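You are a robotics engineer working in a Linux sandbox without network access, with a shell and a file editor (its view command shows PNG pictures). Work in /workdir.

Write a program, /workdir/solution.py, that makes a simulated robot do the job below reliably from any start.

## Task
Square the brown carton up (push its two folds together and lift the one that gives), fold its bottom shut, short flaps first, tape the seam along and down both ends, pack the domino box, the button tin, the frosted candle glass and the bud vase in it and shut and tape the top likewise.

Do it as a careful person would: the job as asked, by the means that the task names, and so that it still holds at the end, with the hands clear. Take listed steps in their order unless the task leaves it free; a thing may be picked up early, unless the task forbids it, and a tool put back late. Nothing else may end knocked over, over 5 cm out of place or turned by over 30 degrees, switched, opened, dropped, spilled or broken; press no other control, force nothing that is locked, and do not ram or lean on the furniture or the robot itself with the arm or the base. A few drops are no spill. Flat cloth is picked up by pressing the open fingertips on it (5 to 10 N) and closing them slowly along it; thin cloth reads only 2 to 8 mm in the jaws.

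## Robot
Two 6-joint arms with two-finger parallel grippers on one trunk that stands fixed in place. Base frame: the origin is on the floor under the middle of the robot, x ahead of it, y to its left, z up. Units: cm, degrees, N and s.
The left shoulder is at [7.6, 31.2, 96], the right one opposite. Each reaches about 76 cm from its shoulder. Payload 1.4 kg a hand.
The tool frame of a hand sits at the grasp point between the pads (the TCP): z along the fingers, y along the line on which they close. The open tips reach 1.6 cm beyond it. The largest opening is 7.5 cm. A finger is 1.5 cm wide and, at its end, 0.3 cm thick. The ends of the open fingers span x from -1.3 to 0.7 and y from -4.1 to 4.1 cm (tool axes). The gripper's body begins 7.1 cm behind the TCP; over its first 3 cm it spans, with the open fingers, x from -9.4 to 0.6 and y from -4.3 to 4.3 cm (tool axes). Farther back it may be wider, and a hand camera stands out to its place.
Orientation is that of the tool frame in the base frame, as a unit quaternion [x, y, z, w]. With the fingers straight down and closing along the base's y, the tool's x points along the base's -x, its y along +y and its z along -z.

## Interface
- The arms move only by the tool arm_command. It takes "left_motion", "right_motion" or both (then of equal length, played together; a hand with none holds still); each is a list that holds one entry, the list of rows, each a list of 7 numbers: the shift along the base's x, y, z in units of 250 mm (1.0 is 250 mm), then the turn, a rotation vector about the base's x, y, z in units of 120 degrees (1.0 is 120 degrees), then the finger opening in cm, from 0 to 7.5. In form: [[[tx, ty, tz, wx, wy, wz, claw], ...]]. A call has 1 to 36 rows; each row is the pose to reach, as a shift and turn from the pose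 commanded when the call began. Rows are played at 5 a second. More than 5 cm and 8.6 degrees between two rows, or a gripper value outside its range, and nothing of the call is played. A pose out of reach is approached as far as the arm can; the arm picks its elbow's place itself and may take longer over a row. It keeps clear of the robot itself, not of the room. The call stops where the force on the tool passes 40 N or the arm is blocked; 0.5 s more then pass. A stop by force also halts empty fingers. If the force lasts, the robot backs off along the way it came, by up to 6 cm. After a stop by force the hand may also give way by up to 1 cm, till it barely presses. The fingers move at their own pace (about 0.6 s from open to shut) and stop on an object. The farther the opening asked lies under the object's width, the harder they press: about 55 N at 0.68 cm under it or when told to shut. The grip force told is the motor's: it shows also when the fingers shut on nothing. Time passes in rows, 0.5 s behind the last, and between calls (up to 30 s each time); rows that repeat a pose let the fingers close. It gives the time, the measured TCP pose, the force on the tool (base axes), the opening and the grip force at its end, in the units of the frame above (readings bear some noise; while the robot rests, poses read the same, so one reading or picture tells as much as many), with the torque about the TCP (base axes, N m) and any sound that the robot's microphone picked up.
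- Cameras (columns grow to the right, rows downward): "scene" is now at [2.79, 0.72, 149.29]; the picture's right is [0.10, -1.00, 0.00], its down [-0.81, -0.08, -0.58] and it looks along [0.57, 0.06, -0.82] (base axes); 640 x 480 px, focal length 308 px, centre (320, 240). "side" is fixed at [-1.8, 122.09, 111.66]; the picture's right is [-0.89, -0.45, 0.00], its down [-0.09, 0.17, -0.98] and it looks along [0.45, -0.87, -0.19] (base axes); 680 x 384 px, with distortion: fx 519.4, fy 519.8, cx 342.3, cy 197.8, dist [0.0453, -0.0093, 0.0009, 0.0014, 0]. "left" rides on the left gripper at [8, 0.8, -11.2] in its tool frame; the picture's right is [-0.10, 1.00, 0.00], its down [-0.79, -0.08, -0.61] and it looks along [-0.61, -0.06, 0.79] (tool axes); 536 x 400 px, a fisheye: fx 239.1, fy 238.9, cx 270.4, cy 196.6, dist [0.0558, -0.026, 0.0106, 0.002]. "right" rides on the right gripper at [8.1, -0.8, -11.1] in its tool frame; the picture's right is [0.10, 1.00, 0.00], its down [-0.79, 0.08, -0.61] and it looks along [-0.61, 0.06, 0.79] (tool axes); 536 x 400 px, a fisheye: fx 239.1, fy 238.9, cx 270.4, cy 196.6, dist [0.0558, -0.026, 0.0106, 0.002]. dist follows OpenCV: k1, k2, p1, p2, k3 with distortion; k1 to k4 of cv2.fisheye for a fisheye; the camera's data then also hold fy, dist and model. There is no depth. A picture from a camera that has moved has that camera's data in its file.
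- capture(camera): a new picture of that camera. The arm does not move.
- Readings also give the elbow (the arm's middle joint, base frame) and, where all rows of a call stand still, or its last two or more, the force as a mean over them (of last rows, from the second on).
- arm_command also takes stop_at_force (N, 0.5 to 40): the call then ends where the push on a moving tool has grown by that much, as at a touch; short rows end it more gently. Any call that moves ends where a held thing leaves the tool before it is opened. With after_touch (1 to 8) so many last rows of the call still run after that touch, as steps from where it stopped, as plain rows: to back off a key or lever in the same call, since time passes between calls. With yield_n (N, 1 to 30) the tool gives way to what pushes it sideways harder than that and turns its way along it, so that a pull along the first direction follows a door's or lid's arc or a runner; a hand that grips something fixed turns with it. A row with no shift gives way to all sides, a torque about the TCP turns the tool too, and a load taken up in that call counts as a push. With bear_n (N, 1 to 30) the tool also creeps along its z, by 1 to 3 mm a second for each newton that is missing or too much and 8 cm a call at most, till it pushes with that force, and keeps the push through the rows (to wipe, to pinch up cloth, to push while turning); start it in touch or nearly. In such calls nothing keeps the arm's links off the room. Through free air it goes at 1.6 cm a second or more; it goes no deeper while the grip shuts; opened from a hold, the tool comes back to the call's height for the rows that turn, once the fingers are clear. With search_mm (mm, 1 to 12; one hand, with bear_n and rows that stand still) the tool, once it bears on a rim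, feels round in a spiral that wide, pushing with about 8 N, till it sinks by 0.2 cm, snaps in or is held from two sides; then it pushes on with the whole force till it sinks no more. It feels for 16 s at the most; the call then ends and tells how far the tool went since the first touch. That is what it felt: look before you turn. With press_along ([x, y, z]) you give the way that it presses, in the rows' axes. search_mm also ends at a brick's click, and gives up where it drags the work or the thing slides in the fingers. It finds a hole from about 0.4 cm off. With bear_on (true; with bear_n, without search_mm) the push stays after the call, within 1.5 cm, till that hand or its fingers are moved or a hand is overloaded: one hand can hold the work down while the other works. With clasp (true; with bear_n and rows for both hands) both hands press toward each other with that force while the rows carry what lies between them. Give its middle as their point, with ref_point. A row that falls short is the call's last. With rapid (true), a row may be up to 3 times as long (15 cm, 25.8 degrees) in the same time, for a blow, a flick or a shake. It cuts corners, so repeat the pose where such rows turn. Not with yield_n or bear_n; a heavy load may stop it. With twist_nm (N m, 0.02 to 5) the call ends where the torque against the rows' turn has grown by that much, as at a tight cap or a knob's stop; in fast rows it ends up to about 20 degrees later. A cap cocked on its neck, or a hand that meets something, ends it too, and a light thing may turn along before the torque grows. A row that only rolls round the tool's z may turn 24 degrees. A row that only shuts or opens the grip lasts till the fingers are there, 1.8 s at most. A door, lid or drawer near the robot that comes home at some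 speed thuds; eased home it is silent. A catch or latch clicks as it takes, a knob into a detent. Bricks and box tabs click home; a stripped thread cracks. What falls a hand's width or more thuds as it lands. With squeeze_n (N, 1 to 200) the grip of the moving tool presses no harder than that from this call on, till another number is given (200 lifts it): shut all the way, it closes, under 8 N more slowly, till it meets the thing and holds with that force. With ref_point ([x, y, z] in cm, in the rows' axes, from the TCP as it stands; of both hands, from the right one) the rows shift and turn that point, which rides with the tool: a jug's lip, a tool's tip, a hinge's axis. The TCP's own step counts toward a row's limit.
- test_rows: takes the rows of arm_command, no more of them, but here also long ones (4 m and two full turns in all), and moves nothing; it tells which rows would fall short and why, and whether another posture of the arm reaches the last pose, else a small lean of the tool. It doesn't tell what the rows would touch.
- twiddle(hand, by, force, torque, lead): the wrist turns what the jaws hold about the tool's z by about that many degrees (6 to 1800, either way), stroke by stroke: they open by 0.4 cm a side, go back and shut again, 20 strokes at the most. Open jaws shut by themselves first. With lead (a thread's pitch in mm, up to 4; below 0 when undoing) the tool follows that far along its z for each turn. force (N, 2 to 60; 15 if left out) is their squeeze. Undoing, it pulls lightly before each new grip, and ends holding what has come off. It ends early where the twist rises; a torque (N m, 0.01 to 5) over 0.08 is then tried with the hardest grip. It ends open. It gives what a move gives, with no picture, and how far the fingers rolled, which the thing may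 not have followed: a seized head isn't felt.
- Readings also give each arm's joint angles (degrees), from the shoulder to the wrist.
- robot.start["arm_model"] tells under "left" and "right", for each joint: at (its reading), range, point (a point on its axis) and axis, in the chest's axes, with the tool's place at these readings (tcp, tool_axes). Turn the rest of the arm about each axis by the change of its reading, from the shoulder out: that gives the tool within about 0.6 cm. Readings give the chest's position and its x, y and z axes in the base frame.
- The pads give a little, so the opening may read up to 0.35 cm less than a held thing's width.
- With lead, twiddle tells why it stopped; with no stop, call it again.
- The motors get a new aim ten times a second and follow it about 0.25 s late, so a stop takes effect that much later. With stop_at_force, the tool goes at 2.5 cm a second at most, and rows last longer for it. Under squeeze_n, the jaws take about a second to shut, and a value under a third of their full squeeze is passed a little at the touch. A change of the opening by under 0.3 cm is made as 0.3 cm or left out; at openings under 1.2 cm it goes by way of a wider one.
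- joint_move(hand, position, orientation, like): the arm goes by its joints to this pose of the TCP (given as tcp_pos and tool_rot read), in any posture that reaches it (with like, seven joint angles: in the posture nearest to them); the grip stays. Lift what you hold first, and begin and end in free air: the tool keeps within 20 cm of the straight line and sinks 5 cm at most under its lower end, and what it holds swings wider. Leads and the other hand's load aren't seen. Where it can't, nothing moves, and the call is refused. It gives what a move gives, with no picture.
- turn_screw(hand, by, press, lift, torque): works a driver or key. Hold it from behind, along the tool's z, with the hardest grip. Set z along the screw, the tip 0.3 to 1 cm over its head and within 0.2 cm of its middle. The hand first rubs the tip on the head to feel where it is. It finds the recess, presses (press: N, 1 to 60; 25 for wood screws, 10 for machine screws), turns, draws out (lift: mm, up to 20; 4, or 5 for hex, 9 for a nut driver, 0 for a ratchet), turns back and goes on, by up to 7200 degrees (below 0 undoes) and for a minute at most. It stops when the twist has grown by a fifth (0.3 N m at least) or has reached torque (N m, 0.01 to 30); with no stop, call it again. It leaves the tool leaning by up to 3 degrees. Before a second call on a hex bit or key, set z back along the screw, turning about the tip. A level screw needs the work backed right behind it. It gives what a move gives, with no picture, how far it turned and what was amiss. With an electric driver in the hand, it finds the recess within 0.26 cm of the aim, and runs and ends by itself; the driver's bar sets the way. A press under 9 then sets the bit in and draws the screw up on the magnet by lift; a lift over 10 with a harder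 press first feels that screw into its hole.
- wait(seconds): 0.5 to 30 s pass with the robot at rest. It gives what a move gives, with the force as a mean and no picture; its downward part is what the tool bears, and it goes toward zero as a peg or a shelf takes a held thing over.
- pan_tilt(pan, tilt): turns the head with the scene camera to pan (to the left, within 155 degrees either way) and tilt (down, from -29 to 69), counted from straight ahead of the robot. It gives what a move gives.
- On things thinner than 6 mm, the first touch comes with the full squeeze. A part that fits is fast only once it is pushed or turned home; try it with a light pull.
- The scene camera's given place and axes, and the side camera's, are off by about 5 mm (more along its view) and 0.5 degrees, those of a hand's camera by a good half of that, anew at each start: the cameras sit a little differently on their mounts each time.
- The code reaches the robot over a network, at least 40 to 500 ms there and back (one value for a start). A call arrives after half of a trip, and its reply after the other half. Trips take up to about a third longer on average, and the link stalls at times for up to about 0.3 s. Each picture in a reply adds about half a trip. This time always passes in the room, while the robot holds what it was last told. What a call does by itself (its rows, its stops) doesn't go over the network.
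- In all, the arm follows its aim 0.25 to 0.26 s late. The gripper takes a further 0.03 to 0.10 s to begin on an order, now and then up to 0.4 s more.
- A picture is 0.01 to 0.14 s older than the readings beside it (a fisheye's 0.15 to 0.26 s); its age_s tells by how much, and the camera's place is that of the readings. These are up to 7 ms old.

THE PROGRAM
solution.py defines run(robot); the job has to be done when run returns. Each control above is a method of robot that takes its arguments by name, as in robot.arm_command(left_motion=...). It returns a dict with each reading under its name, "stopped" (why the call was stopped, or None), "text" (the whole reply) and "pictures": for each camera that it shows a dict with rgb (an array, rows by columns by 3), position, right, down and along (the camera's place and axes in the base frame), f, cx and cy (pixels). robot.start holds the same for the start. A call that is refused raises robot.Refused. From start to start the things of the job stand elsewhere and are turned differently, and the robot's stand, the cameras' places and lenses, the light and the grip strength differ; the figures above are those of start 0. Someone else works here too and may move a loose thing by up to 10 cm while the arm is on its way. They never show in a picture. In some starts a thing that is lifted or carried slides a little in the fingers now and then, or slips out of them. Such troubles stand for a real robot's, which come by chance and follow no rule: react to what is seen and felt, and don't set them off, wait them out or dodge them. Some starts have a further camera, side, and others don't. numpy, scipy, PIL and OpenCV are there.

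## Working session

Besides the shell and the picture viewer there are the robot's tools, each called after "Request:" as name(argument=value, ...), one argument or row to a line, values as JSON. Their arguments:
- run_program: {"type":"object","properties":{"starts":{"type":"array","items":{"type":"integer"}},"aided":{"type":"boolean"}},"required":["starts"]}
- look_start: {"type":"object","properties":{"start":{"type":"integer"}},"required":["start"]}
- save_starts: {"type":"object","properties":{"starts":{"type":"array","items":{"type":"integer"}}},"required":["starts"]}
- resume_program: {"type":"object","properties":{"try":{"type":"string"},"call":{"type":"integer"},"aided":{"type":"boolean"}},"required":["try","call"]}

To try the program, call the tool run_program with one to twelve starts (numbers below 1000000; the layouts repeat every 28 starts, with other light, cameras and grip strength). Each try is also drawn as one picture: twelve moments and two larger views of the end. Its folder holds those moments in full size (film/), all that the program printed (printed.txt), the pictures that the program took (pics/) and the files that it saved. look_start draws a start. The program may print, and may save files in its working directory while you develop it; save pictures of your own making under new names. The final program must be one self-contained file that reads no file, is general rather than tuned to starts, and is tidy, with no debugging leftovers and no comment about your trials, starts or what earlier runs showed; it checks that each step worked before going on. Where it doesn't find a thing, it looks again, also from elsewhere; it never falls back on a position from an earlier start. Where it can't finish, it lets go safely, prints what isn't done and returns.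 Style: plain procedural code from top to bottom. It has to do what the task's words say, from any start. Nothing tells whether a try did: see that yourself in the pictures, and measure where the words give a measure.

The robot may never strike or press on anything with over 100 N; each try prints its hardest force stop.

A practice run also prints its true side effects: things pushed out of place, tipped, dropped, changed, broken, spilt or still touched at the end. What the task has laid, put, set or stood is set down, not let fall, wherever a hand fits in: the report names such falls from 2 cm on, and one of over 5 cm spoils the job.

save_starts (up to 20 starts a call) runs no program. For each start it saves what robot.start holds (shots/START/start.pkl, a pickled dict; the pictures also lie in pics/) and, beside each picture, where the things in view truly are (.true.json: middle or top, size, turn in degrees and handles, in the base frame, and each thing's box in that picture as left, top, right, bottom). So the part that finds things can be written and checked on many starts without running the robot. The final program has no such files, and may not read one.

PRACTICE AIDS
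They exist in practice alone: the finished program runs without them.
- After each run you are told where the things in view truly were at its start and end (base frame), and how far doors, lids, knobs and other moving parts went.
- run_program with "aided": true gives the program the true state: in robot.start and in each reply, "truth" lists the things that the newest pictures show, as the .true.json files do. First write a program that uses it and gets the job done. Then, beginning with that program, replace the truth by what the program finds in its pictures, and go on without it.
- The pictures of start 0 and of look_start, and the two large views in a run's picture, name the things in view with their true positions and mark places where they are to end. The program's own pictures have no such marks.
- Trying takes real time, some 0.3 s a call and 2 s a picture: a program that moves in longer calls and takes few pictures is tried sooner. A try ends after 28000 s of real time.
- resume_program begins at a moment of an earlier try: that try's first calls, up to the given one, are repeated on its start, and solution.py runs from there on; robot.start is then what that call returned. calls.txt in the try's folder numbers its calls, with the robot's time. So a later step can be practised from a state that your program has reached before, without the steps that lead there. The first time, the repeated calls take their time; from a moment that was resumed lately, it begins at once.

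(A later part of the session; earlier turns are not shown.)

Request:
run_program(
  starts=[223,214,215,218],
  aided=true,
)

```text
start 223: the program ran to its end; ended at 895 s after 548 calls; force stops 0; side effects: none; picture: runs/136_start223/film.png
truly, at the start (base frame, cm): brown carton middle [44.4, 3.3, 74.2], turned -58.0 degrees; domino box middle [73.3, 36.3, 75.7], turned 21.0 degrees; brown carton inside top [40.6, 1.0, 81.8], turned -58.0 degrees; button tin middle [66.5, 18.6, 75.7], turned 119.0 degrees; frosted candle glass middle [69.2, -3.7, 77.2], turned 108.0 degrees; bud vase middle [57.2, -27.2, 77.6], turned -42.0 degrees; short shaker middle [37.5, 40.0, 76.7], turned -101.0 degrees; tall shaker middle [41.5, 26.0, 78.7], turned -81.0 degrees; red tape gun middle [49.9, -40.8, 76.9], turned 6.0 degrees; brown carton right bottom flap middle [46.9, -16.9, 74.4], turned to -0.0 degrees (shut 90.0, open 0.0); brown carton back bottom flap middle [44.7, -14.1, 75.1], turned to 0.0 degrees (shut 90.0, open 0.0)
truly, at the end (base frame, cm): brown carton middle [36.0, -4.3, 79.2], turned 89.0 degrees; domino box middle [47.8, -6.4, 76.4], turned -92.0 degrees; brown carton inside top [43.6, -4.4, 74.8], turned 89.0 degrees; button tin middle [40.4, -6.0, 76.3], turned 90.0 degrees; frosted candle glass middle [69.2, -3.7, 77.2], turned 108.0 degrees; bud vase middle [48.3, 4.4, 78.4], turned -120.0 degrees; short shaker middle [37.5, 40.0, 76.7], turned -101.0 degrees; tall shaker middle [41.5, 26.0, 78.7], turned -81.0 degrees; brown carton left top flap middle [43.5, -15.4, 87.7], turned to -1.5 degrees (shut 90.0, open 0.0); red tape gun middle [49.5, -41.0, 76.9], turned 9.0 degrees; brown carton left wall middle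 [43.5, -15.3, 79.2], turned to 88.1 degrees (shut 90.0, open 0.0); brown carton right top flap middle [43.8, 7.1, 87.7], turned to -1.5 degrees (shut 90.0, open 0.0); brown carton front top flap middle [36.0, -4.3, 88.1], turned to 0.2 degrees (shut 90.0, open 0.0)
truly, parts that move: brown carton right bottom flap turns from 90 (shut) to 0 (open) degrees: -0 at the start, -0 to 161.8 on the way, 89.9 at the end; brown carton back bottom flap turns from 90 (shut) to 0 (open) degrees: 0 at the start, -8.3 to 90.3 on the way, 90.2 at the end; brown carton left top flap turns from 90 (shut) to 0 (open) degrees: 0 at the start, -5.6 to 1.3 on the way, -1.5 at the end; brown carton left wall turns from 90 (shut) to 0 (open) degrees: 2 at the start, 2 to 126.3 on the way, 88.1 at the end; brown carton front top flap turns from 90 (shut) to 0 (open) degrees: 0 at the start, -1.5 to 4.8 on the way, 0.2 at the end; brown carton left bottom flap turns from 90 (shut) to 0 (open) degrees: 0 at the start, 0 to 170.3 on the way, 89.9 at the end; brown carton front bottom flap turns from 90 (shut) to 0 (open) degrees: 0 at the start, -5.7 to 90.3 on the way, 90.2 at the end; brown carton back top flap turns from 90 (shut) to 0 (open) degrees: 0 at the start, -0.4 to 4.1 on the way, 0.8 at the end
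make_room t=130: the bud vase is not where it was
pack t=835: there is no way to take hold of the frosted candle glass
pack t=840: there is no way to take hold of the frosted candle glass
pack t=845: there is no way to take hold of the frosted candle glass
pack t=850: there is no way to take hold of the frosted candle glass
pack t=854: there is no way to take hold of the frosted candle glass
pack t=860: there is no way to take hold of the frosted candle glass
pack t=864: there is no way to take hold of the frosted candle glass
pack t=870: there is no way to take hold of the frosted candle glass
GAVE UP pack

start 214: the program ran to its end; ended at 1316 s after 659 calls; force stops 0; side effects: none; picture: runs/136_start214/film.png
truly, at the start (base frame, cm): brown carton middle [44.5, 5.5, 74.2], turned -90.0 degrees; domino box middle [64.1, 21.8, 75.7], turned 92.0 degrees; brown carton inside top [40.0, 5.5, 81.8], turned -90.0 degrees; button tin middle [56.9, 26.6, 75.7], turned 89.0 degrees; frosted candle glass middle [38.8, -24.4, 77.2], turned -18.0 degrees; bud vase middle [61.8, -2.9, 77.6], turned -26.0 degrees; brown carton back bottom flap middle [35.6, -9.5, 75.1], turned to 0.0 degrees (shut 90.0, open 0.0); short shaker middle [37.5, 40.0, 76.7], turned -101.0 degrees; brown carton back wall middle [44.5, -9.5, 75.1], turned to 178.0 degrees (shut 90.0, open 0.0); brown carton front bottom flap middle [35.6, 5.5, 74.2], turned to 0.0 degrees (shut 90.0, open 0.0); brown carton left bottom flap middle [36.0, 9.0, 74.8], turned to 0.0 degrees (shut 90.0, open 0.0); brown carton back top flap middle [53.4, -9.5, 75.1], turned to 0.0 degrees (shut 90.0, open 0.0); brown carton left wall middle [44.5, 9.0, 74.8], turned to 2.0 degrees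 (shut 90.0, open 0.0); tall shaker middle [41.5, 26.0, 78.7], turned -81.0 degrees; brown carton front top flap middle [53.4, 5.5, 74.2], turned to 0.0 degrees (shut 90.0, open 0.0); brown carton left top flap middle [53.0, 9.0, 74.8], turned to 0.0 degrees (shut 90.0, open 0.0)
truly, at the end (base frame, cm): brown carton middle [41.7, -4.4, 79.2], turned 168.0 degrees; domino box middle [46.1, 6.3, 76.3], turned 164.0 degrees; brown carton inside top [43.4, 3.1, 74.8], turned 168.0 degrees; button tin middle [43.9, -0.4, 76.3], turned 169.0 degrees; frosted candle glass middle [35.3, 1.8, 77.9], turned 63.0 degrees; bud vase middle [35.8, 9.9, 78.3], turned 88.0 degrees; short shaker middle [37.5, 40.0, 76.7], turned -101.0 degrees; tall shaker middle [41.5, 26.0, 78.7], turned -81.0 degrees; red tape gun middle [49.1, -40.2, 76.9], turned 6.0 degrees; brown carton back top flap middle [43.9, 7.0, 84.3], turned to 90.3 degrees (shut 90.0, open 0.0); brown carton right top flap middle [36.0, 4.8, 83.9], turned to 90.0 degrees (shut 90.0, open 0.0); brown carton back wall middle [44.7, 10.7, 79.2], turned to 91.4 degrees (shut 90.0, open 0.0)
truly, parts that move: brown carton back bottom flap turns from 90 (shut) to 0 (open) degrees: 0 at the start, -8.4 to 90.4 on the way, 90 at the end; brown carton back wall turns from 90 (shut) to 0 (open) degrees: 178 at the start, 51.2 to 178 on the way, 91.4 at the end; brown carton front bottom flap turns from 90 (shut) to 0 (open) degrees: 0 at the start, -5.5 to 90.4 on the way, 90 at the end; brown carton left bottom flap turns from 90 (shut) to 0 (open) degrees: 0 at the start, 0 to 171.4 on the way, 89.7 at the end; brown carton back top flap turns from 90 (shut) to 0 (open) degrees: 0 at the start, -0.8 to 90.3 on the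 way, 90.3 at the end; brown carton left wall turns from 90 (shut) to 0 (open) degrees: 2 at the start, 2 to 128.8 on the way, 88.6 at the end; brown carton front top flap turns from 90 (shut) to 0 (open) degrees: 0 at the start, -18.7 to 90.3 on the way, 90.2 at the end; brown carton left top flap turns from 90 (shut) to 0 (open) degrees: 0 at the start, -5.6 to 138.2 on the way, 90 at the end

start 215: the program ran to its end; ended at 1181 s after 630 calls; force stops 0; side effects: none; picture: runs/136_start215/film.png
truly, at the start (base frame, cm): brown carton middle [49.5, -4.5, 74.2], turned -90.0 degrees; domino box middle [53.4, 31.6, 75.7], turned -55.0 degrees; brown carton inside top [45.0, -4.5, 81.8], turned -90.0 degrees; button tin middle [66.3, 23.3, 75.7], turned 60.0 degrees; frosted candle glass middle [68.0, -36.0, 77.2], turned 98.0 degrees; bud vase middle [66.4, -12.7, 77.6], turned -132.0 degrees; brown carton back bottom flap middle [40.6, -19.5, 75.1], turned to 0.0 degrees (shut 90.0, open 0.0); short shaker middle [42.5, 30.0, 76.7], turned -101.0 degrees; brown carton front bottom flap middle [40.6, -4.5, 74.2], turned to 0.0 degrees (shut 90.0, open 0.0); brown carton back wall middle [49.5, -19.5, 75.1], turned to 178.0 degrees (shut 90.0, open 0.0); brown carton left bottom flap middle [41.0, -1.0, 74.8], turned to 0.0 degrees (shut 90.0, open 0.0); brown carton left wall middle [49.5, -1.0, 74.8], turned to 2.0 degrees (shut 90.0, open 0.0); brown carton back top flap middle [58.4, -19.5, 75.1], turned to 0.0 degrees (shut 90.0, open 0.0); tall shaker middle [46.5, 16.0, 78.7], turned -81.0 degrees; brown carton front top flap middle [58.4, -4.5, 74.2], turned to 0.0 degrees (shut 90.0, open 0.0); brown carton left top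 flap middle [58.0, -1.0, 74.8], turned to 0.0 degrees (shut 90.0, open 0.0)
truly, at the end (base frame, cm): brown carton middle [46.1, -11.1, 79.2], turned 168.0 degrees; domino box middle [50.1, 0.3, 76.4], turned -7.0 degrees; brown carton inside top [47.8, -3.6, 74.8], turned 168.0 degrees; button tin middle [48.5, -6.3, 76.3], turned -8.0 degrees; frosted candle glass middle [39.5, -5.2, 77.9], turned -91.0 degrees; bud vase middle [40.2, 2.8, 78.3], turned -24.0 degrees; short shaker middle [42.5, 30.0, 76.7], turned -101.0 degrees; tall shaker middle [46.1, 17.1, 78.7], turned -83.0 degrees; red tape gun middle [55.8, -50.7, 76.9], turned 6.0 degrees; brown carton front top flap middle [47.0, -7.4, 84.3], turned to 90.3 degrees (shut 90.0, open 0.0)
truly, parts that move: brown carton back bottom flap turns from 90 (shut) to 0 (open) degrees: 0 at the start, -5 to 90.4 on the way, 90 at the end; brown carton front bottom flap turns from 90 (shut) to 0 (open) degrees: 0 at the start, -7 to 90.3 on the way, 90 at the end; brown carton back wall turns from 90 (shut) to 0 (open) degrees: 178 at the start, 48.8 to 178 on the way, 91.5 at the end; brown carton left bottom flap turns from 90 (shut) to 0 (open) degrees: 0 at the start, 0 to 169.2 on the way, 89.7 at the end; brown carton left wall turns from 90 (shut) to 0 (open) degrees: 2 at the start, 2 to 131.2 on the way, 88.5 at the end; brown carton back top flap turns from 90 (shut) to 0 (open) degrees: 0 at the start, -1.4 to 90.3 on the way, 90.3 at the end; brown carton front top flap turns from 90 (shut) to 0 (open) degrees: 0 at the start, -7.2 to 90.3 on the way, 90.3 at the end; brown carton left top flap turns from 90 (shut) to 0 (open) degrees: 0 at the start, -5.6 to 138.5 on the way, 90 at the end
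seal t=587: a pose was out of reach
seal t=1118: a pose was out of reach

start 218: the program ran to its end; ended at 1397 s after 745 calls; force stops 0; side effects: none; picture: runs/136_start218/film.png
truly, at the start (base frame, cm): domino box middle [54.4, 31.1, 75.7], turned -58.0 degrees; brown carton inside top [33.4, -1.6, 81.8], turned -114.0 degrees; button tin middle [54.2, 14.6, 75.7], turned -144.0 degrees; frosted candle glass middle [55.0, -20.2, 77.2], turned -23.0 degrees; bud vase middle [46.9, -23.5, 77.6], turned 163.0 degrees; tall shaker middle [31.5, 26.0, 78.7], turned -81.0 degrees; brown carton left bottom flap middle [31.1, 3.3, 74.8], turned to 0.0 degrees (shut 90.0, open 0.0); brown carton front bottom flap middle [29.3, 0.2, 74.2], turned to 0.0 degrees (shut 90.0, open 0.0); red tape gun middle [39.9, -40.8, 76.9], turned 6.0 degrees; brown carton left wall middle [38.9, -0.2, 74.8], turned to 2.0 degrees (shut 90.0, open 0.0); brown carton left top flap middle [46.7, -3.6, 74.8], turned to 0.0 degrees (shut 90.0, open 0.0); short shaker middle [27.5, 40.0, 76.7], turned -101.0 degrees; brown carton front top flap middle [45.6, -7.0, 74.2], turned to 0.0 degrees (shut 90.0, open 0.0); brown carton right top flap middle [37.8, -23.7, 74.4], turned to -0.0 degrees (shut 90.0, open 0.0); brown carton right wall middle [30.0, -20.3, 74.4], turned to 2.0 degrees (shut 90.0, open 0.0); brown carton back bottom flap middle [23.3, -13.5, 75.1], turned to 0.0 degrees (shut 90.0, open 0.0)
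truly, at the end (base frame, cm): brown carton middle [41.5, -5.6, 79.2], turned 167.0 degrees; domino box middle [45.6, 5.0, 76.3], turned -14.0 degrees; brown carton inside top [43.2, 1.9, 74.8], turned 167.0 degrees; button tin middle [44.1, -1.8, 76.3], turned 172.0 degrees; frosted candle glass middle [35.0, 0.8, 77.9], turned -15.0 degrees; bud vase middle [35.6, 8.3, 78.3], turned -118.0 degrees; short shaker middle [27.5, 40.0, 76.7], turned -101.0 degrees; tall shaker middle [31.5, 26.0, 78.7], turned -81.0 degrees; red tape gun middle [40.1, -40.9, 76.9], turned 6.0 degrees; brown carton back top flap middle [43.7, 5.7, 84.3], turned to 90.3 degrees (shut 90.0, open 0.0); brown carton back wall middle [44.5, 9.4, 79.2], turned to 91.3 degrees (shut 90.0, open 0.0); brown carton right top flap middle [35.8, 3.6, 83.9], turned to 90.0 degrees (shut 90.0, open 0.0)
truly, parts that move: brown carton left bottom flap turns from 90 (shut) to 0 (open) degrees: 0 at the start, 0 to 169.1 on the way, 89.7 at the end; brown carton front bottom flap turns from 90 (shut) to 0 (open) degrees: 0 at the start, -6.3 to 90.4 on the way, 90 at the end; brown carton left wall turns from 90 (shut) to 0 (open) degrees: 2 at the start, 2 to 127 on the way, 88.7 at the end; brown carton left top flap turns from 90 (shut) to 0 (open) degrees: 0 at the start, -5.7 to 137.8 on the way, 90 at the end; brown carton front top flap turns from 90 (shut) to 0 (open) degrees: 0 at the start, -9.4 to 90.3 on the way, 90.3 at the end; brown carton right top flap turns from 90 (shut) to 0 (open) degrees: -0 at the start, -1.9 to 112.8 on the way, 90 at the end; brown carton right wall turns from 90 (shut) to 0 (open) degrees: 2 at the start, 2 to 88.7 on the way, 88.7 at the end; brown carton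 back bottom flap turns from 90 (shut) to 0 (open) degrees: 0 at the start, -7.9 to 90.4 on the way, 90 at the end
move_gun t=122: stopped in row 3 (right hand): the held thing left the tool; the comma
```

```bash
cd /workdir && grep -v '^#' runs/136_start223/log.txt | grep -v '^IN' | head -120 | cut -c1-220
```

```text
MARK 1 survey  0 t=0
flat 1.0 0.4 28.4
    look box [0.7, 0.3] -1; tin [0.6, 0.0] -0; vase [0.6, -0.7]; glass [0.5, -0.2]; tall [0.2, 0.1] -4; short [0.1, 0.2] 2; gun [0.6, -0.8] 1
MARK 2 calibrate  3 t=2
    see 11234/1.00 (1) [48.7 -3.4 74.3] turn 31.8 shear -88.7 flaps [0.0, 0.0, 0.0, 0.0] ERR [ 0.5 -0.4 -0.3] 0.7 max 0.8
calibrate 1037 [0.5 1.9] [-0.2  0.1  0.2  1.3  0.1  2.   0.4  0.   0.1 -0.   0.   0.3  0.1  0.1  0. ] [-0.1  0.1 -0.3 -1.1  0.2 -0.4 -1.  -0.1  0.1 -0.1  0.2 -0.  -0.1 -0.1 -0. ] [-0.  -0.  -0.  -0.  -0.  -0.  -0.   0.  
MARK 3 lay_out  55 t=88
    see 11292/1.00 (1) [48.3 -3.2 74.3] turn 31.8 shear -88.7 flaps [0.0, 0.0, 0.0, 0.0] ERR [ 0.  -0.2 -0.3] 0.7 max 0.5
    look box [0.0, 0.3] 0; tin [0.0, 0.2] -3; vase [-0.0, -0.3]; glass [-0.2, 0.0]; tall [-0.2, 0.3] -2; short [-0.3, 0.3] -1; gun [0.0, -0.3] 1
{'flat': array([48. , -8.2, 74. ]), 'folding': array([42. , -3.5]), 'packing': array([43. , -3.5]), 'bottom': array([46.,  0.]), 'top': array([43.1,  2. ]), 'gun aside': (array([ 44.1, -46.8]), 5), 'gun ready': (array([ 
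MARK 4 move_gun gun aside 57 t=88
    look box [0.0, 0.3] -1; tin [0.0, 0.1] -1; vase [-0.0, -0.3]; glass [-0.2, 0.0]; tall [-0.2, 0.2] -2; short [-0.3, 0.3] 0; gun [0.0, -0.3] 2
hand sees tape gun 7.3 [-0.5  0.   0. ] -0.8 [-0.   0.1 -0. ]
hand sees tape gun 7.3 [-0.5  0.   0. ] -0.8 [-0.   0.1 -0. ]
width tape gun 21.8
    red tape gun c=[49.9, -40.9, 76.9] y=7.0 t=0
MARK 4 move_gun gun aside 74 t=120
    look box [0.0, 0.3] -1; tin [0.0, 0.2] -1; vase [-0.0, -0.3]; glass [-0.2, 0.0]; tall [-0.2, 0.2] -2; short [-0.3, 0.3] 0; gun [-0.1, -0.4] 0
MARK 5 make_room  75 t=120
    see 11275/1.00 (1) [48.3 -3.2 74.3] turn 31.8 shear -88.7 flaps [0.0, 0.0, 0.0, 0.0] ERR [ 0.  -0.1 -0.3] 0.7 max 0.5
    look box [0.0, 0.3] -1; tin [0.0, 0.2] -1; vase [-0.0, -0.3]; glass [-0.2, 0.0]; tall [-0.2, 0.3] -2; short [-0.3, 0.3] 2; gun [0.0, -0.4] 0
plan bud vase ('right', (75, 35, 0, 0, 0), (array([ 65., -32.]), np.float64(-101.94148639091438)))
hand sees bud vase 8.4 [-5.5 -2.9  0. ] 0.0 [-5.7 -2.4 -0.6]
either bud vase (4.8, 4.8, 7.2) 9.2 7.6
    look box UNSEEN [0.0, 0.3] -1; tin UNSEEN [0.0, 0.2] -1; vase [-0.5, -0.5]; glass UNSEEN [-0.2, 0.0]; tall UNSEEN [-0.2, 0.3] -2; short UNSEEN [-0.3, 0.3] 2; gun UNSEEN [0.0, -0.4] 0
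Trouble: the bud vase is not where it was
MARK 5 make_room  84 t=138
    see 11283/1.00 (1) [48.3 -3.2 74.3] turn 31.8 shear -88.7 flaps [0.0, 0.0, 0.0, 0.0] ERR [ 0.  -0.2 -0.3] 0.7 max 0.5
    look box [0.0, 0.3] -1; tin [0.0, 0.2] -1; vase [-0.1, -0.4]; glass [-0.2, 0.0]; tall [-0.2, 0.2] -2; short [-0.3, 0.3] 1; gun [-0.1, -0.4] -0
plan bud vase ('right', (90, 35, 0, 0, 0), (array([ 35., -34.]), np.float64(-97.85331330197822)))
hand sees bud vase 7.6 [-0.3  0.2  0. ] 0.0 [-0.3  0.1  0.1]
hand sees bud vase 7.4 [-0.3  0.2  0. ] 0.0 [-0.3  0.1  0.1]
width bud vase 28.6
    bud vase c=[52.5, -30.0, 77.6] y=-43.0 t=1
MARK 5 make_room  105 t=170
    see 11266/1.00 (1) [48.3 -3.2 74.3] turn 31.8 shear -88.7 flaps [0.0, 0.0, 0.0, 0.0] ERR [ 0.  -0.1 -0.3] 0.7 max 0.5
    look box [0.0, 0.3] -1; tin [0.0, 0.1] -1; vase [-0.2, -0.5]; glass [-0.2, 0.0]; tall [-0.2, 0.2] -2; short [-0.3, 0.3] -1; gun [-0.1, -0.4] 0
MARK 6 place_flat  107 t=170
    see 11287/1.00 (1) [48.3 -3.2 74.3] turn 31.8 shear -88.7 flaps [0.0, 0.0, 0.0, 0.0] ERR [ 0.  -0.2 -0.3] 0.7 max 0.5
MARK 6 place_flat  119 t=190
    see 11165/1.00 11193/1.00 (2) [48.4 -8.2 74.3] turn -0.1 shear -88.7 flaps [0.0, 0.0, 0.0, 0.0] ERR [-0.1 -0.3 -0.3] -0.3 max 0.6
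     wall 2.0 bot - 0 - -0 [48.5 -8.  74.7] -89.6
MARK 7 prepare domino box 120 t=190
    look box [0.0, 0.3] -1; tin [0.0, 0.2] -1; vase [-0.2, -0.5]; glass [-0.1, 0.0]; tall [-0.2, 0.3] -3; short [-0.3, 0.3] 0; gun [0.0, -0.4] 0
plan domino box ('left', (0, 52, 0, 0, 0), (array([61., 36.]), np.float64(6.225829064425769)))
hand sees domino box 7.8 [-0.2  0.   0. ] 0.0 [-0.   0.1 -0.1]
hand sees domino box 7.7 [-0.3  0.   0. ] 0.0 [-0.1  0.1 -0.1]
width domino box 49.0
    domino box c=[73.3, 36.1, 75.7] y=20.0 t=0
MARK 7 prepare domino box 139 t=222
    look box [-0.1, 0.3] 0; tin [0.0, 0.2] -1; vase [-0.2, -0.5]; glass [-0.2, 0.0]; tall [-0.2, 0.3] -2; short [-0.3, 0.3] 0; gun [-0.1, -0.4] -0
MARK 8 prepare button tin 140 t=222
    look box [-0.2, 0.3] 0; tin [0.0, 0.2] -1; vase [-0.2, -0.5]; glass [-0.2, 0.0]; tall [-0.2, 0.2] -3; short [-0.3, 0.3] 2; gun [-0.1, -0.4] 0
plan button tin ('left', (0, 52, 2.25, 0, 0), (array([57., 48.]), np.float64(19.44003482817619)))
hand sees button tin 6.6 [ 0.1 -0.8  0. ] 0.0 [-0.2 -0.2  0.3]
hand sees button tin 6.7 [ 0.1 -0.8  0. ] -0.8 [-0.2 -0.2  0.3]
width button tin 51.6
    button tin c=[66.6, 18.6, 75.7] y=120.0 t=0
MARK 8 prepare button tin 159 t=256
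    look box [-0.1, 0.4] 0; tin [-0.3, 0.4] 6; vase [-0.2, -0.4]; glass [-0.2, 0.0]; tall [-0.2, 0.2] -2; short [-0.3, 0.3] 1; gun [0.0, -0.4] 0
MARK 9 prepare bud vase 160 t=256
    look box [-0.2, 0.3] 0; tin [-0.4, 0.4] 4; vase [-0.3, -0.4]; glass [-0.0, 0.0]; tall [-0.2, 0.2] -3; short [-0.3, 0.3] -0; gun [-0.1, -0.4] -0
MARK 10 prepare frosted candle glass 161 t=256
    look box [-0.1, 0.3] 0; tin [-0.2, 0.5] 4; vase [-0.3, -0.4]; glass [-0.1, 0.0]; tall [-0.2, 0.2] -2; short [-0.3, 0.3] 1; gun [-0.1, -0.4] 0
plan frosted candle glass None
draw frosted candle glass None
MARK 11 make_room  162 t=256
    see 11189/1.00 (1) [48.4 -8.2 74.3] turn -0.1 shear -88.7 flaps [0.0, 0.0, 0.0, 0.0] ERR [-0.1 -0.3 -0.3] -0.3 max 0.6
     wall 2.0 bot - 0 - -0 [48.5 -8.  74.7] -89.6
    look box [-0.2, 0.3] 0; tin [-0.2, 0.5] 4; vase [-0.3, -0.4]; glass [-0.1, 0.0]; tall [-0.2, 0.3] -3; short [-0.3, 0.3] -0; gun [0.0, -0.4] 0
MARK 12 open_carton  164 t=256
    see 11190/1.00 (1) [48.4 -8.2 74.3] turn -0.1 shear -88.7 flaps [0.0, 0.0, 0.0, 0.0] ERR [-0.1 -0.3 -0.3] -0.3 max 0.6
     wall 2.0 bot - 0 - -0 [48.5 -8.  74.7] -89.6
    see 11190/1.00 (1) [48.4 -8.2 74.3] turn -0.1 shear -88.7 flaps [0.0, 0.0, 0.0, 0.0] ERR [-0.1 -0.3 -0.3] -0.3 max 0.6
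     wall 2.0 bot - 0 - -0 [48.5 -8.  74.7] -89.6
     wall 23.5 bot - - 0 -0 [48.5 -6.1 77.3] -90.0
     wall 90.0 bot - - 0 -0 [48.4  0.5 82. ] -90.0
     wall 44.6 bot - - 0 -0 [48.7 -4.8 79.7] -89.5
MARK 12 open_carton  175 t=283
    see 12258/1.00 10194/0.04 (2) [48.3 -5.8 78.4] turn 0.1 shear -56.5 flaps [0.0, 0.0, 0.0, 0.0] ERR [-0.3 -0.1  0.1] -0.1 max 0.5
     wall 31.7 bot - 0 - -0 [48.7 -5.8 78.3] -89.5
     wall 31.7 bot 0 -0 0 -0 [49.8 -5.6 78.3] -87.8
     wall 27.3 bot 0 -8 0 -0 [50.4 -5.2 83.7] -72.1
     wall 26.7 bot 0 -8 0 -0 [50.3 -5.2 83.5] -72.5
     wall 41.3 bot 0 -6 0 -0 [40.6 -4.8 87.2] -46.9
     wall 41.0 bot 0 -1 0 -0 [41.5 -4.5 86.8] -47.4
     wall 41.0 bot 0 -1 0 -0 [41.5 -4.5 86.8] -47.4
     wall 44.8 bot -3 -2 0 -0 [42.2 -2.1 87. ] -44.5
     wall 47.6 bot -6 -4 0 -0 [41.8 -2.2 86.9] -41.5
     wall 126.3 bot -0 -1 0 -0 [42.5 -1.8 86.8] 36.5
     wall 82.0 bot -0 -4 0 -0 [42.  -1.  86.9] -6.7
     wall 75.2 bot -0 -4 0 -0 [42.  -0.3 86.9] -12.0
MARK bent 190 t=316
     wall 88.5 bot -0 -6 1 -0 [42.2 -2.8 86.8] 0.4
     wall 88.9 bot -0 -6 16 -0 [42.2 -3.  86.8] 0.4
     wall 89.0 bot -0 -6 26 -0 [42.3 -3.2 86.8] 0.4
     wall 88.9 bot -0 -6 35 -0 [42.4 -3.2 86.8] 0.4
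     wall 89.3 bot -0 -6 43 -0 [42.4 -3.2 86.8] 1.1
     wall 79.2 bot -1 -6 18 -0 [42.3 -1.9 86.7] -9.0
     wall 88.8 bot -1 -4 26 -0 [42.4 -3.2 86.8] 0.4
    push 23.6 2.5 5.6 0.0
     wall 90.0 bot -1 -4 35 -0 [42.4 -3.4 86.8] 1.9
    push 35.4 2.6 5.5 0.0
     wall 90.7 bot -1 -4 42 -0 [42.5 -3.4 86.8] 2.2
    push 44.4 3.0 5.5 0.0
     wall 91.1 bot -1 -5 49 -0 [42.5 -3.5 86.7] 2.6
    push 52.1 3.5 5.5 0.0
     wall 91.3 bot -1 -5 59 -0 [42.5 -3.5 86.7] 3.0
    push 61.0 3.9 5.5 0.0
     wall 91.2 bot -1 -5 72 -0 [42.5 -3.5 86.7] 3.0
    push 71.8 4.1 5.4 0.0
     wall 91.2 bot -1 -5 88 -0 [42.5 -3.5 86.6] 3.0
    push 85.9 3.8 5.3 0.0
     wall 85.6 bot -1 -5 47 -0 [42.5 -2.8 86.7] -2.6
     wall 87.1 bot -1 -5 119 -0 [42.5 -2.8 86.6] -1.5
     wall 86.9 bot -1 -5 69 -0 [42.6 -2.8 86.7] -1.5
MARK 12 open_carton  214 t=361
    see 10997/0.99 11206/0.99 12190/0.99 (4) [42.5 -2.8 86.6] turn 1.5 shear -2.0 flaps [-5.0, -1.0, 74.0, -1.0] ERR [-0.1 -0.  -0.1] 0.4 max 0.4
     wall 86.9 bot -1 -5 69 -0
MARK 13 shut_short_flaps  215 t=361
```

```bash
cd /workdir && cat src/60_job.py && cat src/50_things.py
```

```text
# ---------------------------------------------------------------- the job

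def choose_places():
    """Places for the work on the carton: within both arms' reach, on the table, and clear of the shakers."""
    (ahead, beside), flat, nearest = WORLD['tall shaker'][0][:2], CARTON['mid'], EDGES['near']
    folding = vec(max(42.0, nearest + 9.5), min(-3.5, beside - 21))
    PLACES.update(flat=vec(np.clip(flat[0], max(43.5, nearest + 11.5), np.clip(nearest + 28, 45, 48)), beside - 34.5, TABLE),
                  folding=folding, packing=vec(max(43.0, folding[0]), folding[1]))
    for end, least, across in (('bottom', 46.0, min(0.0, beside - np.interp(ahead, (33, 39), (30.5, 20)))),
                               ('top', nearest + 13, min(2.0, beside - 20))):
        PLACES[end] = vec(max(least, 6 + np.sqrt(49 ** 2 - (across + 30) ** 2)), across)


def gun_ease(place, hold):
    return ease('right', *gun_grasp(place, *hold), [side_wall()])


def gun_place(turns, *holds):
    """A place for the gun, as far right as the wall and the wrist allow for these holds."""
    ahead = max(32.0, EDGES['near'] + 12)
    for aside, turn in itertools.product(np.arange(13, 24, 0.5), turns):
        middle = vec(ahead, EDGES['right'] + aside, 0) - rot(Z, turn) @ HANDLE
        if min(gun_ease((middle, turn + off), hold) for hold in holds for off in (-6, 3)) > 1.2:
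            return middle[:2], turn
    raise Trouble('there is no place for the tape gun')


def work_zones():
    """Blocks on the table that the carton and the hands are going to sweep."""
    start, turn, goal = vec(*CARTON['mid'][:2], TABLE), CARTON['turn'], PLACES['flat']
    zones = [(start + f * (goal - start), rot(Z, (1 - f) * turn), vec(12.6, 18.7, 5)) for f in np.arange(1, 7) / 6]
    return zones + [(goal + 3.5 * X, np.eye(3), vec(8, 29, 5)), (vec(45.5, PLACES['folding'][1] + 1, TABLE), np.eye(3), vec(13, 17.5, 5)),
                    block_of('tape gun', PLACES['gun ready'])]


# Each of the following steps looks first. It tells that its work is done, or else it does the next part of it.

def survey():
    rest('left', 'right')
    call('pan_tilt', pan=0, tilt=55)
    look_for('carton')
    return True


def lay_out():
    see_carton()
    look_for('tape gun', 'tall shaker', *THINGS)
    choose_places()
    PLACES.update({'gun aside': gun_place([5], CARRYING), 'gun ready': gun_place(range(10, 60, 2), CARRYING, WORKING)}); print(PLACES)
    return True


def move_gun(place):
    """Lays the tape gun at one of its places. If it has come to lie a little askew there, the hand aims off the other way."""
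    look_for('tape gun')
    middle, turn = found = WORLD['tape gun']
    to = PLACES.get(place, found)
    askew = wrap(turn - to[1])
    there = np.linalg.norm(middle[:2] - to[0][:2]) < 3 and abs(askew) < 15
    if there and (place != 'gun ready' or gun_ease(found, WORKING) > -0.5):
        return True
    take('right', 'tape gun', *gun_grasp(found, *CARRYING))
    PLACES.setdefault('gun home', found)
    move(right=shifted('right', 4 * Z), speed=6)
    lower('right', *gun_grasp((to[0], to[1] - np.clip(askew, -10, 10) * there), *CARRYING))
    WORLD['tape gun'] = to
    rest('right')


def make_room():
    """Takes the things out of the way, as far as that can be done."""
    see_carton()
    look()
    zones = work_zones()
    in_the_way = [name for name in THINGS if min(gap_to_block(footprint(name), *zone) for zone in zones) < 0.6]
    return not (any(shift(name, zones) for name in in_the_way) or any(free_up(name, zones) for name in in_the_way))


def place_flat():
    mid, _ = see_carton()
    off, turn = PLACES['flat'][:2] - mid[:2], wrap(CARTON['turn'])
    if -2.5 < off[0] < 1.5 and abs(off[1]) < 1.5 and abs(turn) < 6:
        return True
    part = min(1.0, 38 / max(abs(turn), 1))
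    to = vec(*(mid[:2] + part * off), TABLE)
    expect(mid=to, turn=turn * (1 - part))
    drag(vec(*mid[:2], TABLE), to, -part * turn)
    rest('left', 'right')


def prepare(name):
    """While the carton is still flat: puts a thing where it can be taken for packing, as far as that can be done."""
    look_for(name)
    return packing_holds(name, later=True) or not (shift(name, work_zones(), handy_only=True) or free_up(name, work_zones()))


def open_carton(widths):
    """Squares the flat carton up, stands it bottom up, and folds the first short flap, which keeps it square."""
    mid, A = see_carton()
    shear, goal = CARTON['shear'], vec(*PLACES['folding'], TABLE + 12.6)
    across = 7.67 * rot(Z, shear) @ X
    if CARTON['stance'] is STANDING:
        if abs(shear) < 15 and CARTON['flaps'][2] > 55:
            return True
        take_far_flap(mid + A @ across + 5.1 * Z, A, goal + across + 5.1 * Z)
    elif shear > -70 and np.abs(mid - PLACES['flat'])[:2].max() < 7 and abs(wrap(CARTON['turn'])) < 20:
        expect(stance=STANDING, mid=goal, turn=0.0)
        stand_up(mid + A @ (LYING @ across - 5.1 * X), A, goal + across + 5.1 * Z)
    else:
        if place_flat():
            expect(mid=mid + 2 * A[:, 1], shear=-55.0)
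            square_up(vec(*mid[:2], TABLE), A, next(widths))
            rest('left', 'right')
        return False
    expect(mid=goal, turn=0.0, shear=-5.0)
    if shear < -20:
        bend_walls(goal, shear); mark('bent')
    expect(shear=-2.0, flaps=[0, 0, 75, 0])
    fold_first(goal, CARTON['flaps'][2])
    rest('left', 'right')


def in_place(mid, A, place, turn, slack, bring=turn_carton):
    """Tells whether the standing carton is at a place, within so many cm and degrees. If not, it is brought there.

    A flap and the arm give before the carton slides, so a short pull on a flap aims beyond the place."""
    off, askew = place - mid[:2], wrap(turn - CARTON['turn'])
    if np.linalg.norm(off) < slack[0] and abs(askew) < slack[1]:
        return True
    expect(mid=place, turn=turn)
    beyond = bring is turn_carton and abs(askew) < 25
    bring(mid, A, vec(*(place + beyond * capped(off, 1.8)), mid[2]), rot(Z, turn + beyond * np.clip(askew / 2, -3, 3)))
    rest('left', 'right')
    return False


def shut_short_flaps(begun):
    """Folds the short flaps in. At the top they cannot be bent far, so the far long flap has to keep them down."""
    mid, A = see_carton()
    (far, near, left, right), top = CARTON['flaps'], CARTON['shut']
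    if min(left, right) > 70 and (far > 20 or not top):
        return True
    if not in_place(mid, A, PLACES['packing' if top else 'folding'], -3.0 * top, (4.5, 11 if top else 13)):
        return False
    begun.append('left' if left < 25 else 'right' if right < 25 else 'both')
    if begun[-2:] == [begun[-1]] * 2 and min(left, right) < 25:
        begun.clear()
        spread_long(mid, A)
    elif left < 25:
        expect(flaps=[far, near, 50, right])
        fold('left', mid, A, Y)
    elif right < 25:
        expect(flaps=[far, near, left, 50])
        fold('right', mid, A, -Y, 30)
    elif top:
        expect(flaps=[far, near, 55, 75])
        crease_down(mid, A, left=97, right=135)
        expect(flaps=[29, near, 85, 85])
        catch_short(mid, A, np.clip(far - 4, 0, 20))
    else:
        expect(flaps=[far, near, 90, 90])
        crease_down(mid, A, left=165, right=165)
    rest('left', 'right')


def shut_long_flaps(folded):
    mid, A = see_carton()
    flaps, top = list(CARTON['flaps']), CARTON['shut']
    sides = [side for side in ((0, 1) if top else (1, 0)) if side not in folded or (flaps[side] < 43 and folded.count(side) < 3)]
    if not sides:
        return True
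    if not folded and not in_place(mid, A, PLACES['top' if top else 'bottom'], TAPING, (3, 8)):
        return False
    flaps[sides[0]] = 48
    expect(flaps=flaps)
    fold(('left', 'right')[sides[0]], mid, A, (X, -X)[sides[0]])
    folded.append(sides[0])
    rest('left', 'right')


def seal(strokes):
    """Tapes the flaps shut. While the tape leaves a gap, one more stroke is made a little to the side."""
    mid, A = see_carton()
    if strokes and taped(mid, A):
        CARTON['flaps'] = [90, 90, 90, 90]
        return True
    if len(strokes) < 5 and in_place(mid, A, PLACES['top' if CARTON['shut'] else 'bottom'], TAPING, (3.5, 5), steer) and move_gun('gun ready'):
        take('right', 'tape gun', *gun_grasp(WORLD['tape gun'], *WORKING))
        move(right=shifted('right', 4 * Z), speed=6)
        move(right=shifted('right', 18 * Z), speed=12)
        tape(*see_carton(), strokes)
        set_down('right', *TAKEN['right'])
        rest('left', 'right')


def turn_over():
    """Stands the carton on its end, and from there on its bottom. If it slips from the hands, it lands farther off."""
    mid, A = see_carton()
    if CARTON['stance'] is ON_END:
        expect(stance=STANDING, mid=PLACES['packing'], turn=0.0)
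        expect(turn=-60.0)
        set_upright(mid + 11.17 * Z - 4.7 * A[:, 0], A, PLACES['packing'])
    elif CARTON['shut']:
        return in_place(mid, A, PLACES['packing'], 0.0, (3.5, 10))
    elif in_place(mid, A, vec(48.5, PLACES['folding'][1] + 1), 88.0, (2.5, 7.5), steer):
        end = PLACES['folding'] + vec(2, 2.5)
        for ahead in (50, 57, end[0]):
            expect(stance=ON_END, shut=True, mid=vec(ahead, end[1]), turn=CARTON['turn'] - 90, flaps=[0, 0, 0, 0])
        tip_over(mid, A, end)
    rest('left', 'right')


def pack(name):
    mid, A = see_carton()
    if name in PACKED or not in_place(mid, A, PLACES['packing'], 0.0, (4.5, 13)):
        return name in PACKED
    look_for(name)
    holds = packing_holds(name)
    print('pack hold', holds[:1])
    if holds:
        _, hand, hold = holds[0]
        take(hand, name, *grasp_pose(name, WORLD[name], hold))
        rise(hand, 0)
        put_in(hand, name, mid, A)
        rest(hand)
    elif not (shift(name, []) or free_up(name, [])) and move_gun('gun aside'):
        raise Trouble(f'there is no way to take hold of the {name}')


def insist(tries, step, *arguments):
    """Repeats a step till it finds its work done, and tells whether it did. After a mishap the hands let go first."""
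    mishap = False
    for number in range(tries + 1):
        try:
            if mishap:
                withdraw()
            mishap = False
            if number < tries and step(*arguments):
                return True
        except Trouble as trouble:
            print('Trouble:', trouble)
            mishap = True
    return False


def run(robot):
    dev_begin(robot)
    widths = itertools.cycle(((0.4, 1.3), (0.4, 1.05), (0.4, 1.55), (0.0, 1.3), (0.7, 1.3)))
    work = [('finding the carton', 3, survey),
            ('calibrating the arms', 3, calibrate),
            ('finding the things', 3, lay_out),
            ('laying the tape gun aside', 8, move_gun, 'gun aside'),
            ('making room', 12, make_room),
            ('sliding the flat carton into place', 8, place_flat),
            *[(f'laying the {name} ready', 8, prepare, name) for name in THINGS],
            ('making room', 6, make_room),
            ('squaring the carton up', 14, open_carton, widths),
            ('folding the short bottom flaps', 10, shut_short_flaps, []),
            ('folding the long bottom flaps', 10, shut_long_flaps, []),
            ('taping the bottom', 15, seal, []),
            ('turning the carton over', 11, turn_over),
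            *[(f'packing the {name}', 9, pack, name) for name in THINGS],
            ('folding the short top flaps', 12, shut_short_flaps, []),
            ('folding the long top flaps', 10, shut_long_flaps, []),
            ('taping the top', 15, seal, [])]
    while work and (insist(*work[0][1:]) or work[0][2] is prepare):
        del work[0]
    undone = [task[0] for task in work]
    if not insist(8, move_gun, 'gun home'):
        undone.append('putting the tape gun back')
    print('Not done: ' + ', '.join(undone) if undone else 'The carton is packed and taped shut.')


# ---------------------------------------------------------------- the things to pack

def footprint(name):
    """Balls that cover a thing's foot."""
    middle, axes, half = block_of(name)
    return np.array([(*(middle + f * (half[0] - half[1] + 0.6) * axes[:, 0])[:2], TABLE, half[1]) for f in (-1, 0, 1)])


def grasp_pose(name, place, hold):
    """The hand's pose for a hold (way round, lean, way beyond the middle, skew, slant) of a thing at a place."""
    (middle, turn), (way, lean, beyond, skew, slant) = place, hold
    along = rot(Z, turn + way) @ X
    p = vec(*middle[:2], TABLE + grip_for(name)['height'] + abs(slant) / 35) + beyond * along
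    return p, rot(along, slant) @ leaning(rot(Z, skew) @ along, lean)


def around(name, later=False):
    """The blocks that stand around a thing: now, or later when its turn to be packed has come."""
    gone = ['carton', 'tape gun'] + list(THINGS)[:list(THINGS).index(name)] if later else []
    come = [(vec(*PLACES['packing'], TABLE), np.eye(3), vec(9, 12.5, 18)), block_of('tape gun', PLACES['gun ready'])] if later else []
    return [block for other in WORLD if other not in gone + [name] for block in blocks_of(other)] + come + [side_wall()]


def ease(hand, p, R, blocks, width=7.5):
    """How much room, in cm, a pose leaves to the joints' ends and to everything around."""
    joints = min(room(hand, p, R), room(hand, p + 5 * Z, R) + 4) / 4
    if joints < 0.5:
        return joints - 5
    fist = hand_balls(hand, p, R, width)
    balls = np.vstack([fist, arm_balls(hand, p, R)])
    gaps = [gap_to_block(balls, *block) for block in blocks]
    return min(2.5, joints, *gaps, (balls[:, 2] - balls[:, 3]).min() - TABLE + 1, gap_to_trunk(fist))


def best_holds(hand, name, place, holds, blocks):
    """The holds that will do, each behind its worth and its hand, the best first."""
    rated = [(ease(hand, *grasp_pose(name, place, hold), blocks), hold) for hold in holds]
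    return sorted(((gap - abs(hold[1] - 35) / 100 - abs(hold[2]) / 20 - abs(hold[3]) / 15 - abs(hold[4]) / 8, hand, hold)
                   for gap, hold in rated if gap > 1), reverse=True)


def packing_holds(name, later=False):
    thing, found = grip_for(name), []
    for hand, (beyond, _, _) in thing['hands'].items():
        turns = itertools.product(range(-90, 91, 10), [0]) if is_round(name) else itertools.product((0, 180), (0, -12, 12))
        found += best_holds(hand, name, WORLD[name], [(way, thing['lean'], beyond, skew, 0) for way, skew in turns], around(name, later))
    return sorted(found, reverse=True)


def any_holds(hand, name, place, blocks):
    end = SIZE[name][0] / 2 - 2
    if is_round(name):
        holds = itertools.product(range(-90, 91, 15), (20, 35, 45, 52, 60), [0], [0], [0])
    else:
        holds = itertools.product((0, 180), (0, 15, 30, 42, 52), (0, -end, end), (0, -12, 12, -22, 22), (0, -14, 14))
    return best_holds(hand, name, place, holds, blocks)


def free_spots(name, zones):
    """Spots on the table that are clear of the zones and of all else, with their distance from the nearest."""
    blocks = zones + around(name) + [block_of('tape gun')]
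    spots = []
    for x, y in itertools.product(np.arange(27, 70, 2.0), np.arange(-56, 57, 2.0)):
        ball = vec(x, y, TABLE + 0.5, SIZE[name][0] / 2)[None]
        gap = min(*(gap_to_block(ball, *block) for block in blocks), inside_table(ball[0]) - ball[0, 3] - 0.5)
        if gap > 1.4 and min(np.hypot(x - 6, y - 30), np.hypot(x - 6, y + 30)) < 63:
            spots.append((min(gap, 6) - 4 * (gap < 2), vec(x, y)))
    return spots


def plan_shift(name, zones, handy_only):
    """A hand, a hold and a new place for a thing; if may be, one where it can be taken for packing."""
    thing, plans = grip_for(name), []
    spots, now, later = free_spots(name, zones), around(name), around(name, True)
    for hand in SIDE:
        holds, packer = any_holds(hand, name, WORLD[name], now), hand if hand in thing['hands'] else OTHER[hand]
        for (worth, _, hold), (gap, spot) in itertools.product(holds[:1] + holds[1:9:3], spots):
            outward = bearing(spot - vec(6, 30 * SIDE[packer]))
            for swivel in (0, -25, 25):
                place = (spot, outward + swivel - hold[0])
                there = ease(hand, *grasp_pose(name, place, (*hold[:3], 0, 0)), now)
                if there > 1.2:
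                    handy = ease(packer, *grasp_pose(name, place, (hold[0], thing['lean'], thing['hands'][packer][0], 0, 0)), later)
                    far = np.linalg.norm(spot - WORLD[name][0][:2])
                    use = min(handy, 2) if handy > 1.5 else -np.linalg.norm(spot - vec(6, 30 * SIDE[packer])) / 3
                    if handy > 1.5 or not handy_only:
                        plans.append((worth + there + use + gap / 3 - far / 40 - abs(swivel) / 100, hand, hold, place))
    return max(plans, key=lambda plan: plan[0])[1:] if plans else None


def shift(name, zones, handy_only=False):
    """Puts a thing where it is out of the zones and handy. Tells whether there was a way to take hold of it."""
    plan = plan_shift(name, zones, handy_only)
    print('plan', name, plan)
    if plan:
        hand, hold, place = plan
        take(hand, name, *grasp_pose(name, WORLD[name], hold))
        rise(hand, 0)
        set_down(hand, *grasp_pose(name, place, (*hold[:3], 0, 0)))
        WORLD[name] = (place[0], 0 if is_round(name) else place[1])
        rest(hand)
    return bool(plan)


def plan_draw(name):
    """A hand, its axes (with an outer pad down), a spot and a way, to draw a flat thing to where it can be gripped.

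    A box is pressed near its trailing side and not drawn far at a time, or it would tip over as the finger creeps."""
    (middle, turn), blocks, plans = WORLD[name], around(name), []
    top, B = vec(*middle[:2], TABLE + SIZE[name][2]), rot(Z, turn)
    for heading in range(75, 286, 15):
        for far in range(2, 25, 2):
            way = far * rot(Z, heading) @ X
            if min(gap_to_block(footprint(name) + vec(*way, 0), *block) for block in blocks) < 0.9:
                break
            holds = [any_holds(hand, name, (top + way, turn), blocks)[:1] for hand in SIDE] if far % 4 == 0 else []
            plans += [(worth - far / 8, way) for found in holds for worth, *_ in found]
    for _, way in sorted(plans, key=lambda plan: -plan[0]):
        behind = 0 if name in TOPPLED else SIZE[name][1] / 2 - 0.7
        spot, poses = top - behind * B @ np.clip(2 * unit(way) @ B, -1, 1), []
        for hand, lean, roll in itertools.product(SIDE, (35, 45, 55), (-90, 90)):
            R = leaning(unit(top - vec(6, 30 * SIDE[hand], top[2])), lean) @ rot(Z, roll)
            poses.append((min(ease(hand, spot + f * way - 1.5 * R[:, 2], R, blocks, 0) for f in (0, 0.5, 1)) - lean / 200, hand, R))
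        gap, hand, R = max(poses, key=lambda one: one[0])
        if gap > 1:
            return hand, R, spot, capped(way, 12)
    return None


def draw_nearer(name):
    """Presses on a flat thing that cannot be gripped where it lies, and slides it over the table."""
    plan = None if is_round(name) else plan_draw(name)
    print('draw', name, plan)
    if plan:
        hand, R, spot, way = plan

        def on(f, up, down=0.0):
            return tips_at(hand, spot + f * way + up * Z, R, 0, down * (0.4 * unit(way) * (f > 0) - Z))
        move(**{hand: swing(hand, hover(hand, *on(0, 0))) + [on(0, 7), on(0, 2)]})
        move(**{hand: on(0, 0, 4)}, speed=3)
        move(**{hand: [on(0.1, 0, 4), on(1, 0, 4)]}, speed=5)
        move(**{hand: on(1, 1)}, speed=8)
        rise(hand, 0)
        rest(hand)
        WORLD[name] = (WORLD[name][0][:2] + way[:2], WORLD[name][1])
    return bool(plan)


def free_up(name, zones):
    """For a thing that no hand can grip: moves off its nearest neighbour, or else slides it to a better place."""
    middle = WORLD[name][0][:2]
    if any(any_holds(hand, name, WORLD[name], around(name)) for hand in SIDE):
        return False
    near = (vec(*middle, TABLE) - 3 * X, np.eye(3), vec(14, 14, 5))
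    apart = sorted((np.linalg.norm(WORLD[other][0][:2] - middle), other) for other in THINGS if other in WORLD and other != name)
    return any(shift(other, zones + [near]) for far, other in apart if far < 13) or draw_nearer(name)


def put_in(hand, name, mid, A):
    """Sets the thing in the hand down in the carton, close to the wall; where it lands on something, closer still.

    The hand goes in and out through the middle of the opening."""
    thing = grip_for(name)
    _, across, along = thing['hands'][hand]
    closer = 1.2 * A @ unit(vec(across, along * is_round(name), 0))
    ahead, width = -SIDE[hand] * A[:, 1], opening(hand) + 0.9
    slant = rot(A[:, 1], -np.sign(across) * 12)
    R = slant @ leaning(ahead, thing['lean'])
    p = vec(*mid[:2], TABLE + 1.15 + thing['height']) + A @ vec(across, along, 0)
    entry = vec(*mid[:2], p[2]) + (2.2 + thing['lean'] / 12) * ahead + 0.35 * across * A[:, 0]
    top = vec(*entry[:2], TABLE + 19.5 + thing['height'])
    move(**{hand: swing(hand, (top + 2 * Z, R, 0)) + [(top, R, 0)]}, speed=15)
    angles(); tell(name)
    move(**{hand: [(entry + 12 * Z, R, 0), (entry + 6 * Z, R, 0), (p + 4 * Z, R, 0)]}, speed=8)
    for _ in range(3):
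        angles(); tell(name)
        move(**{hand: (p - 0.7 * Z, R, 0)}, speed=4)
        angles(); tell(name)
        if pose(hand)[0][2] < p[2] + (4 if has_toppled(name) else 1.7):
            break
        move(**{hand: [(p + 4.7 * Z, R, 0), (p + 4.7 * Z + closer, R, 0)]}, speed=6)
        p = p + closer
    else:
        move(**{hand: [(entry + 7 * Z, R, 0), (top, R, 0)]}, speed=8)
        raise Trouble(f'the {name} does not go down to the bottom of the carton')
    del WORLD[name]
    PACKED.append(name)
    let_go(hand, width)
    move(**{hand: [(p + 3.5 * slant[:, 2], R, width), (entry + 7 * Z, R, width), (top, R, width)]}, speed=8)
    angles(); tell(name)
```

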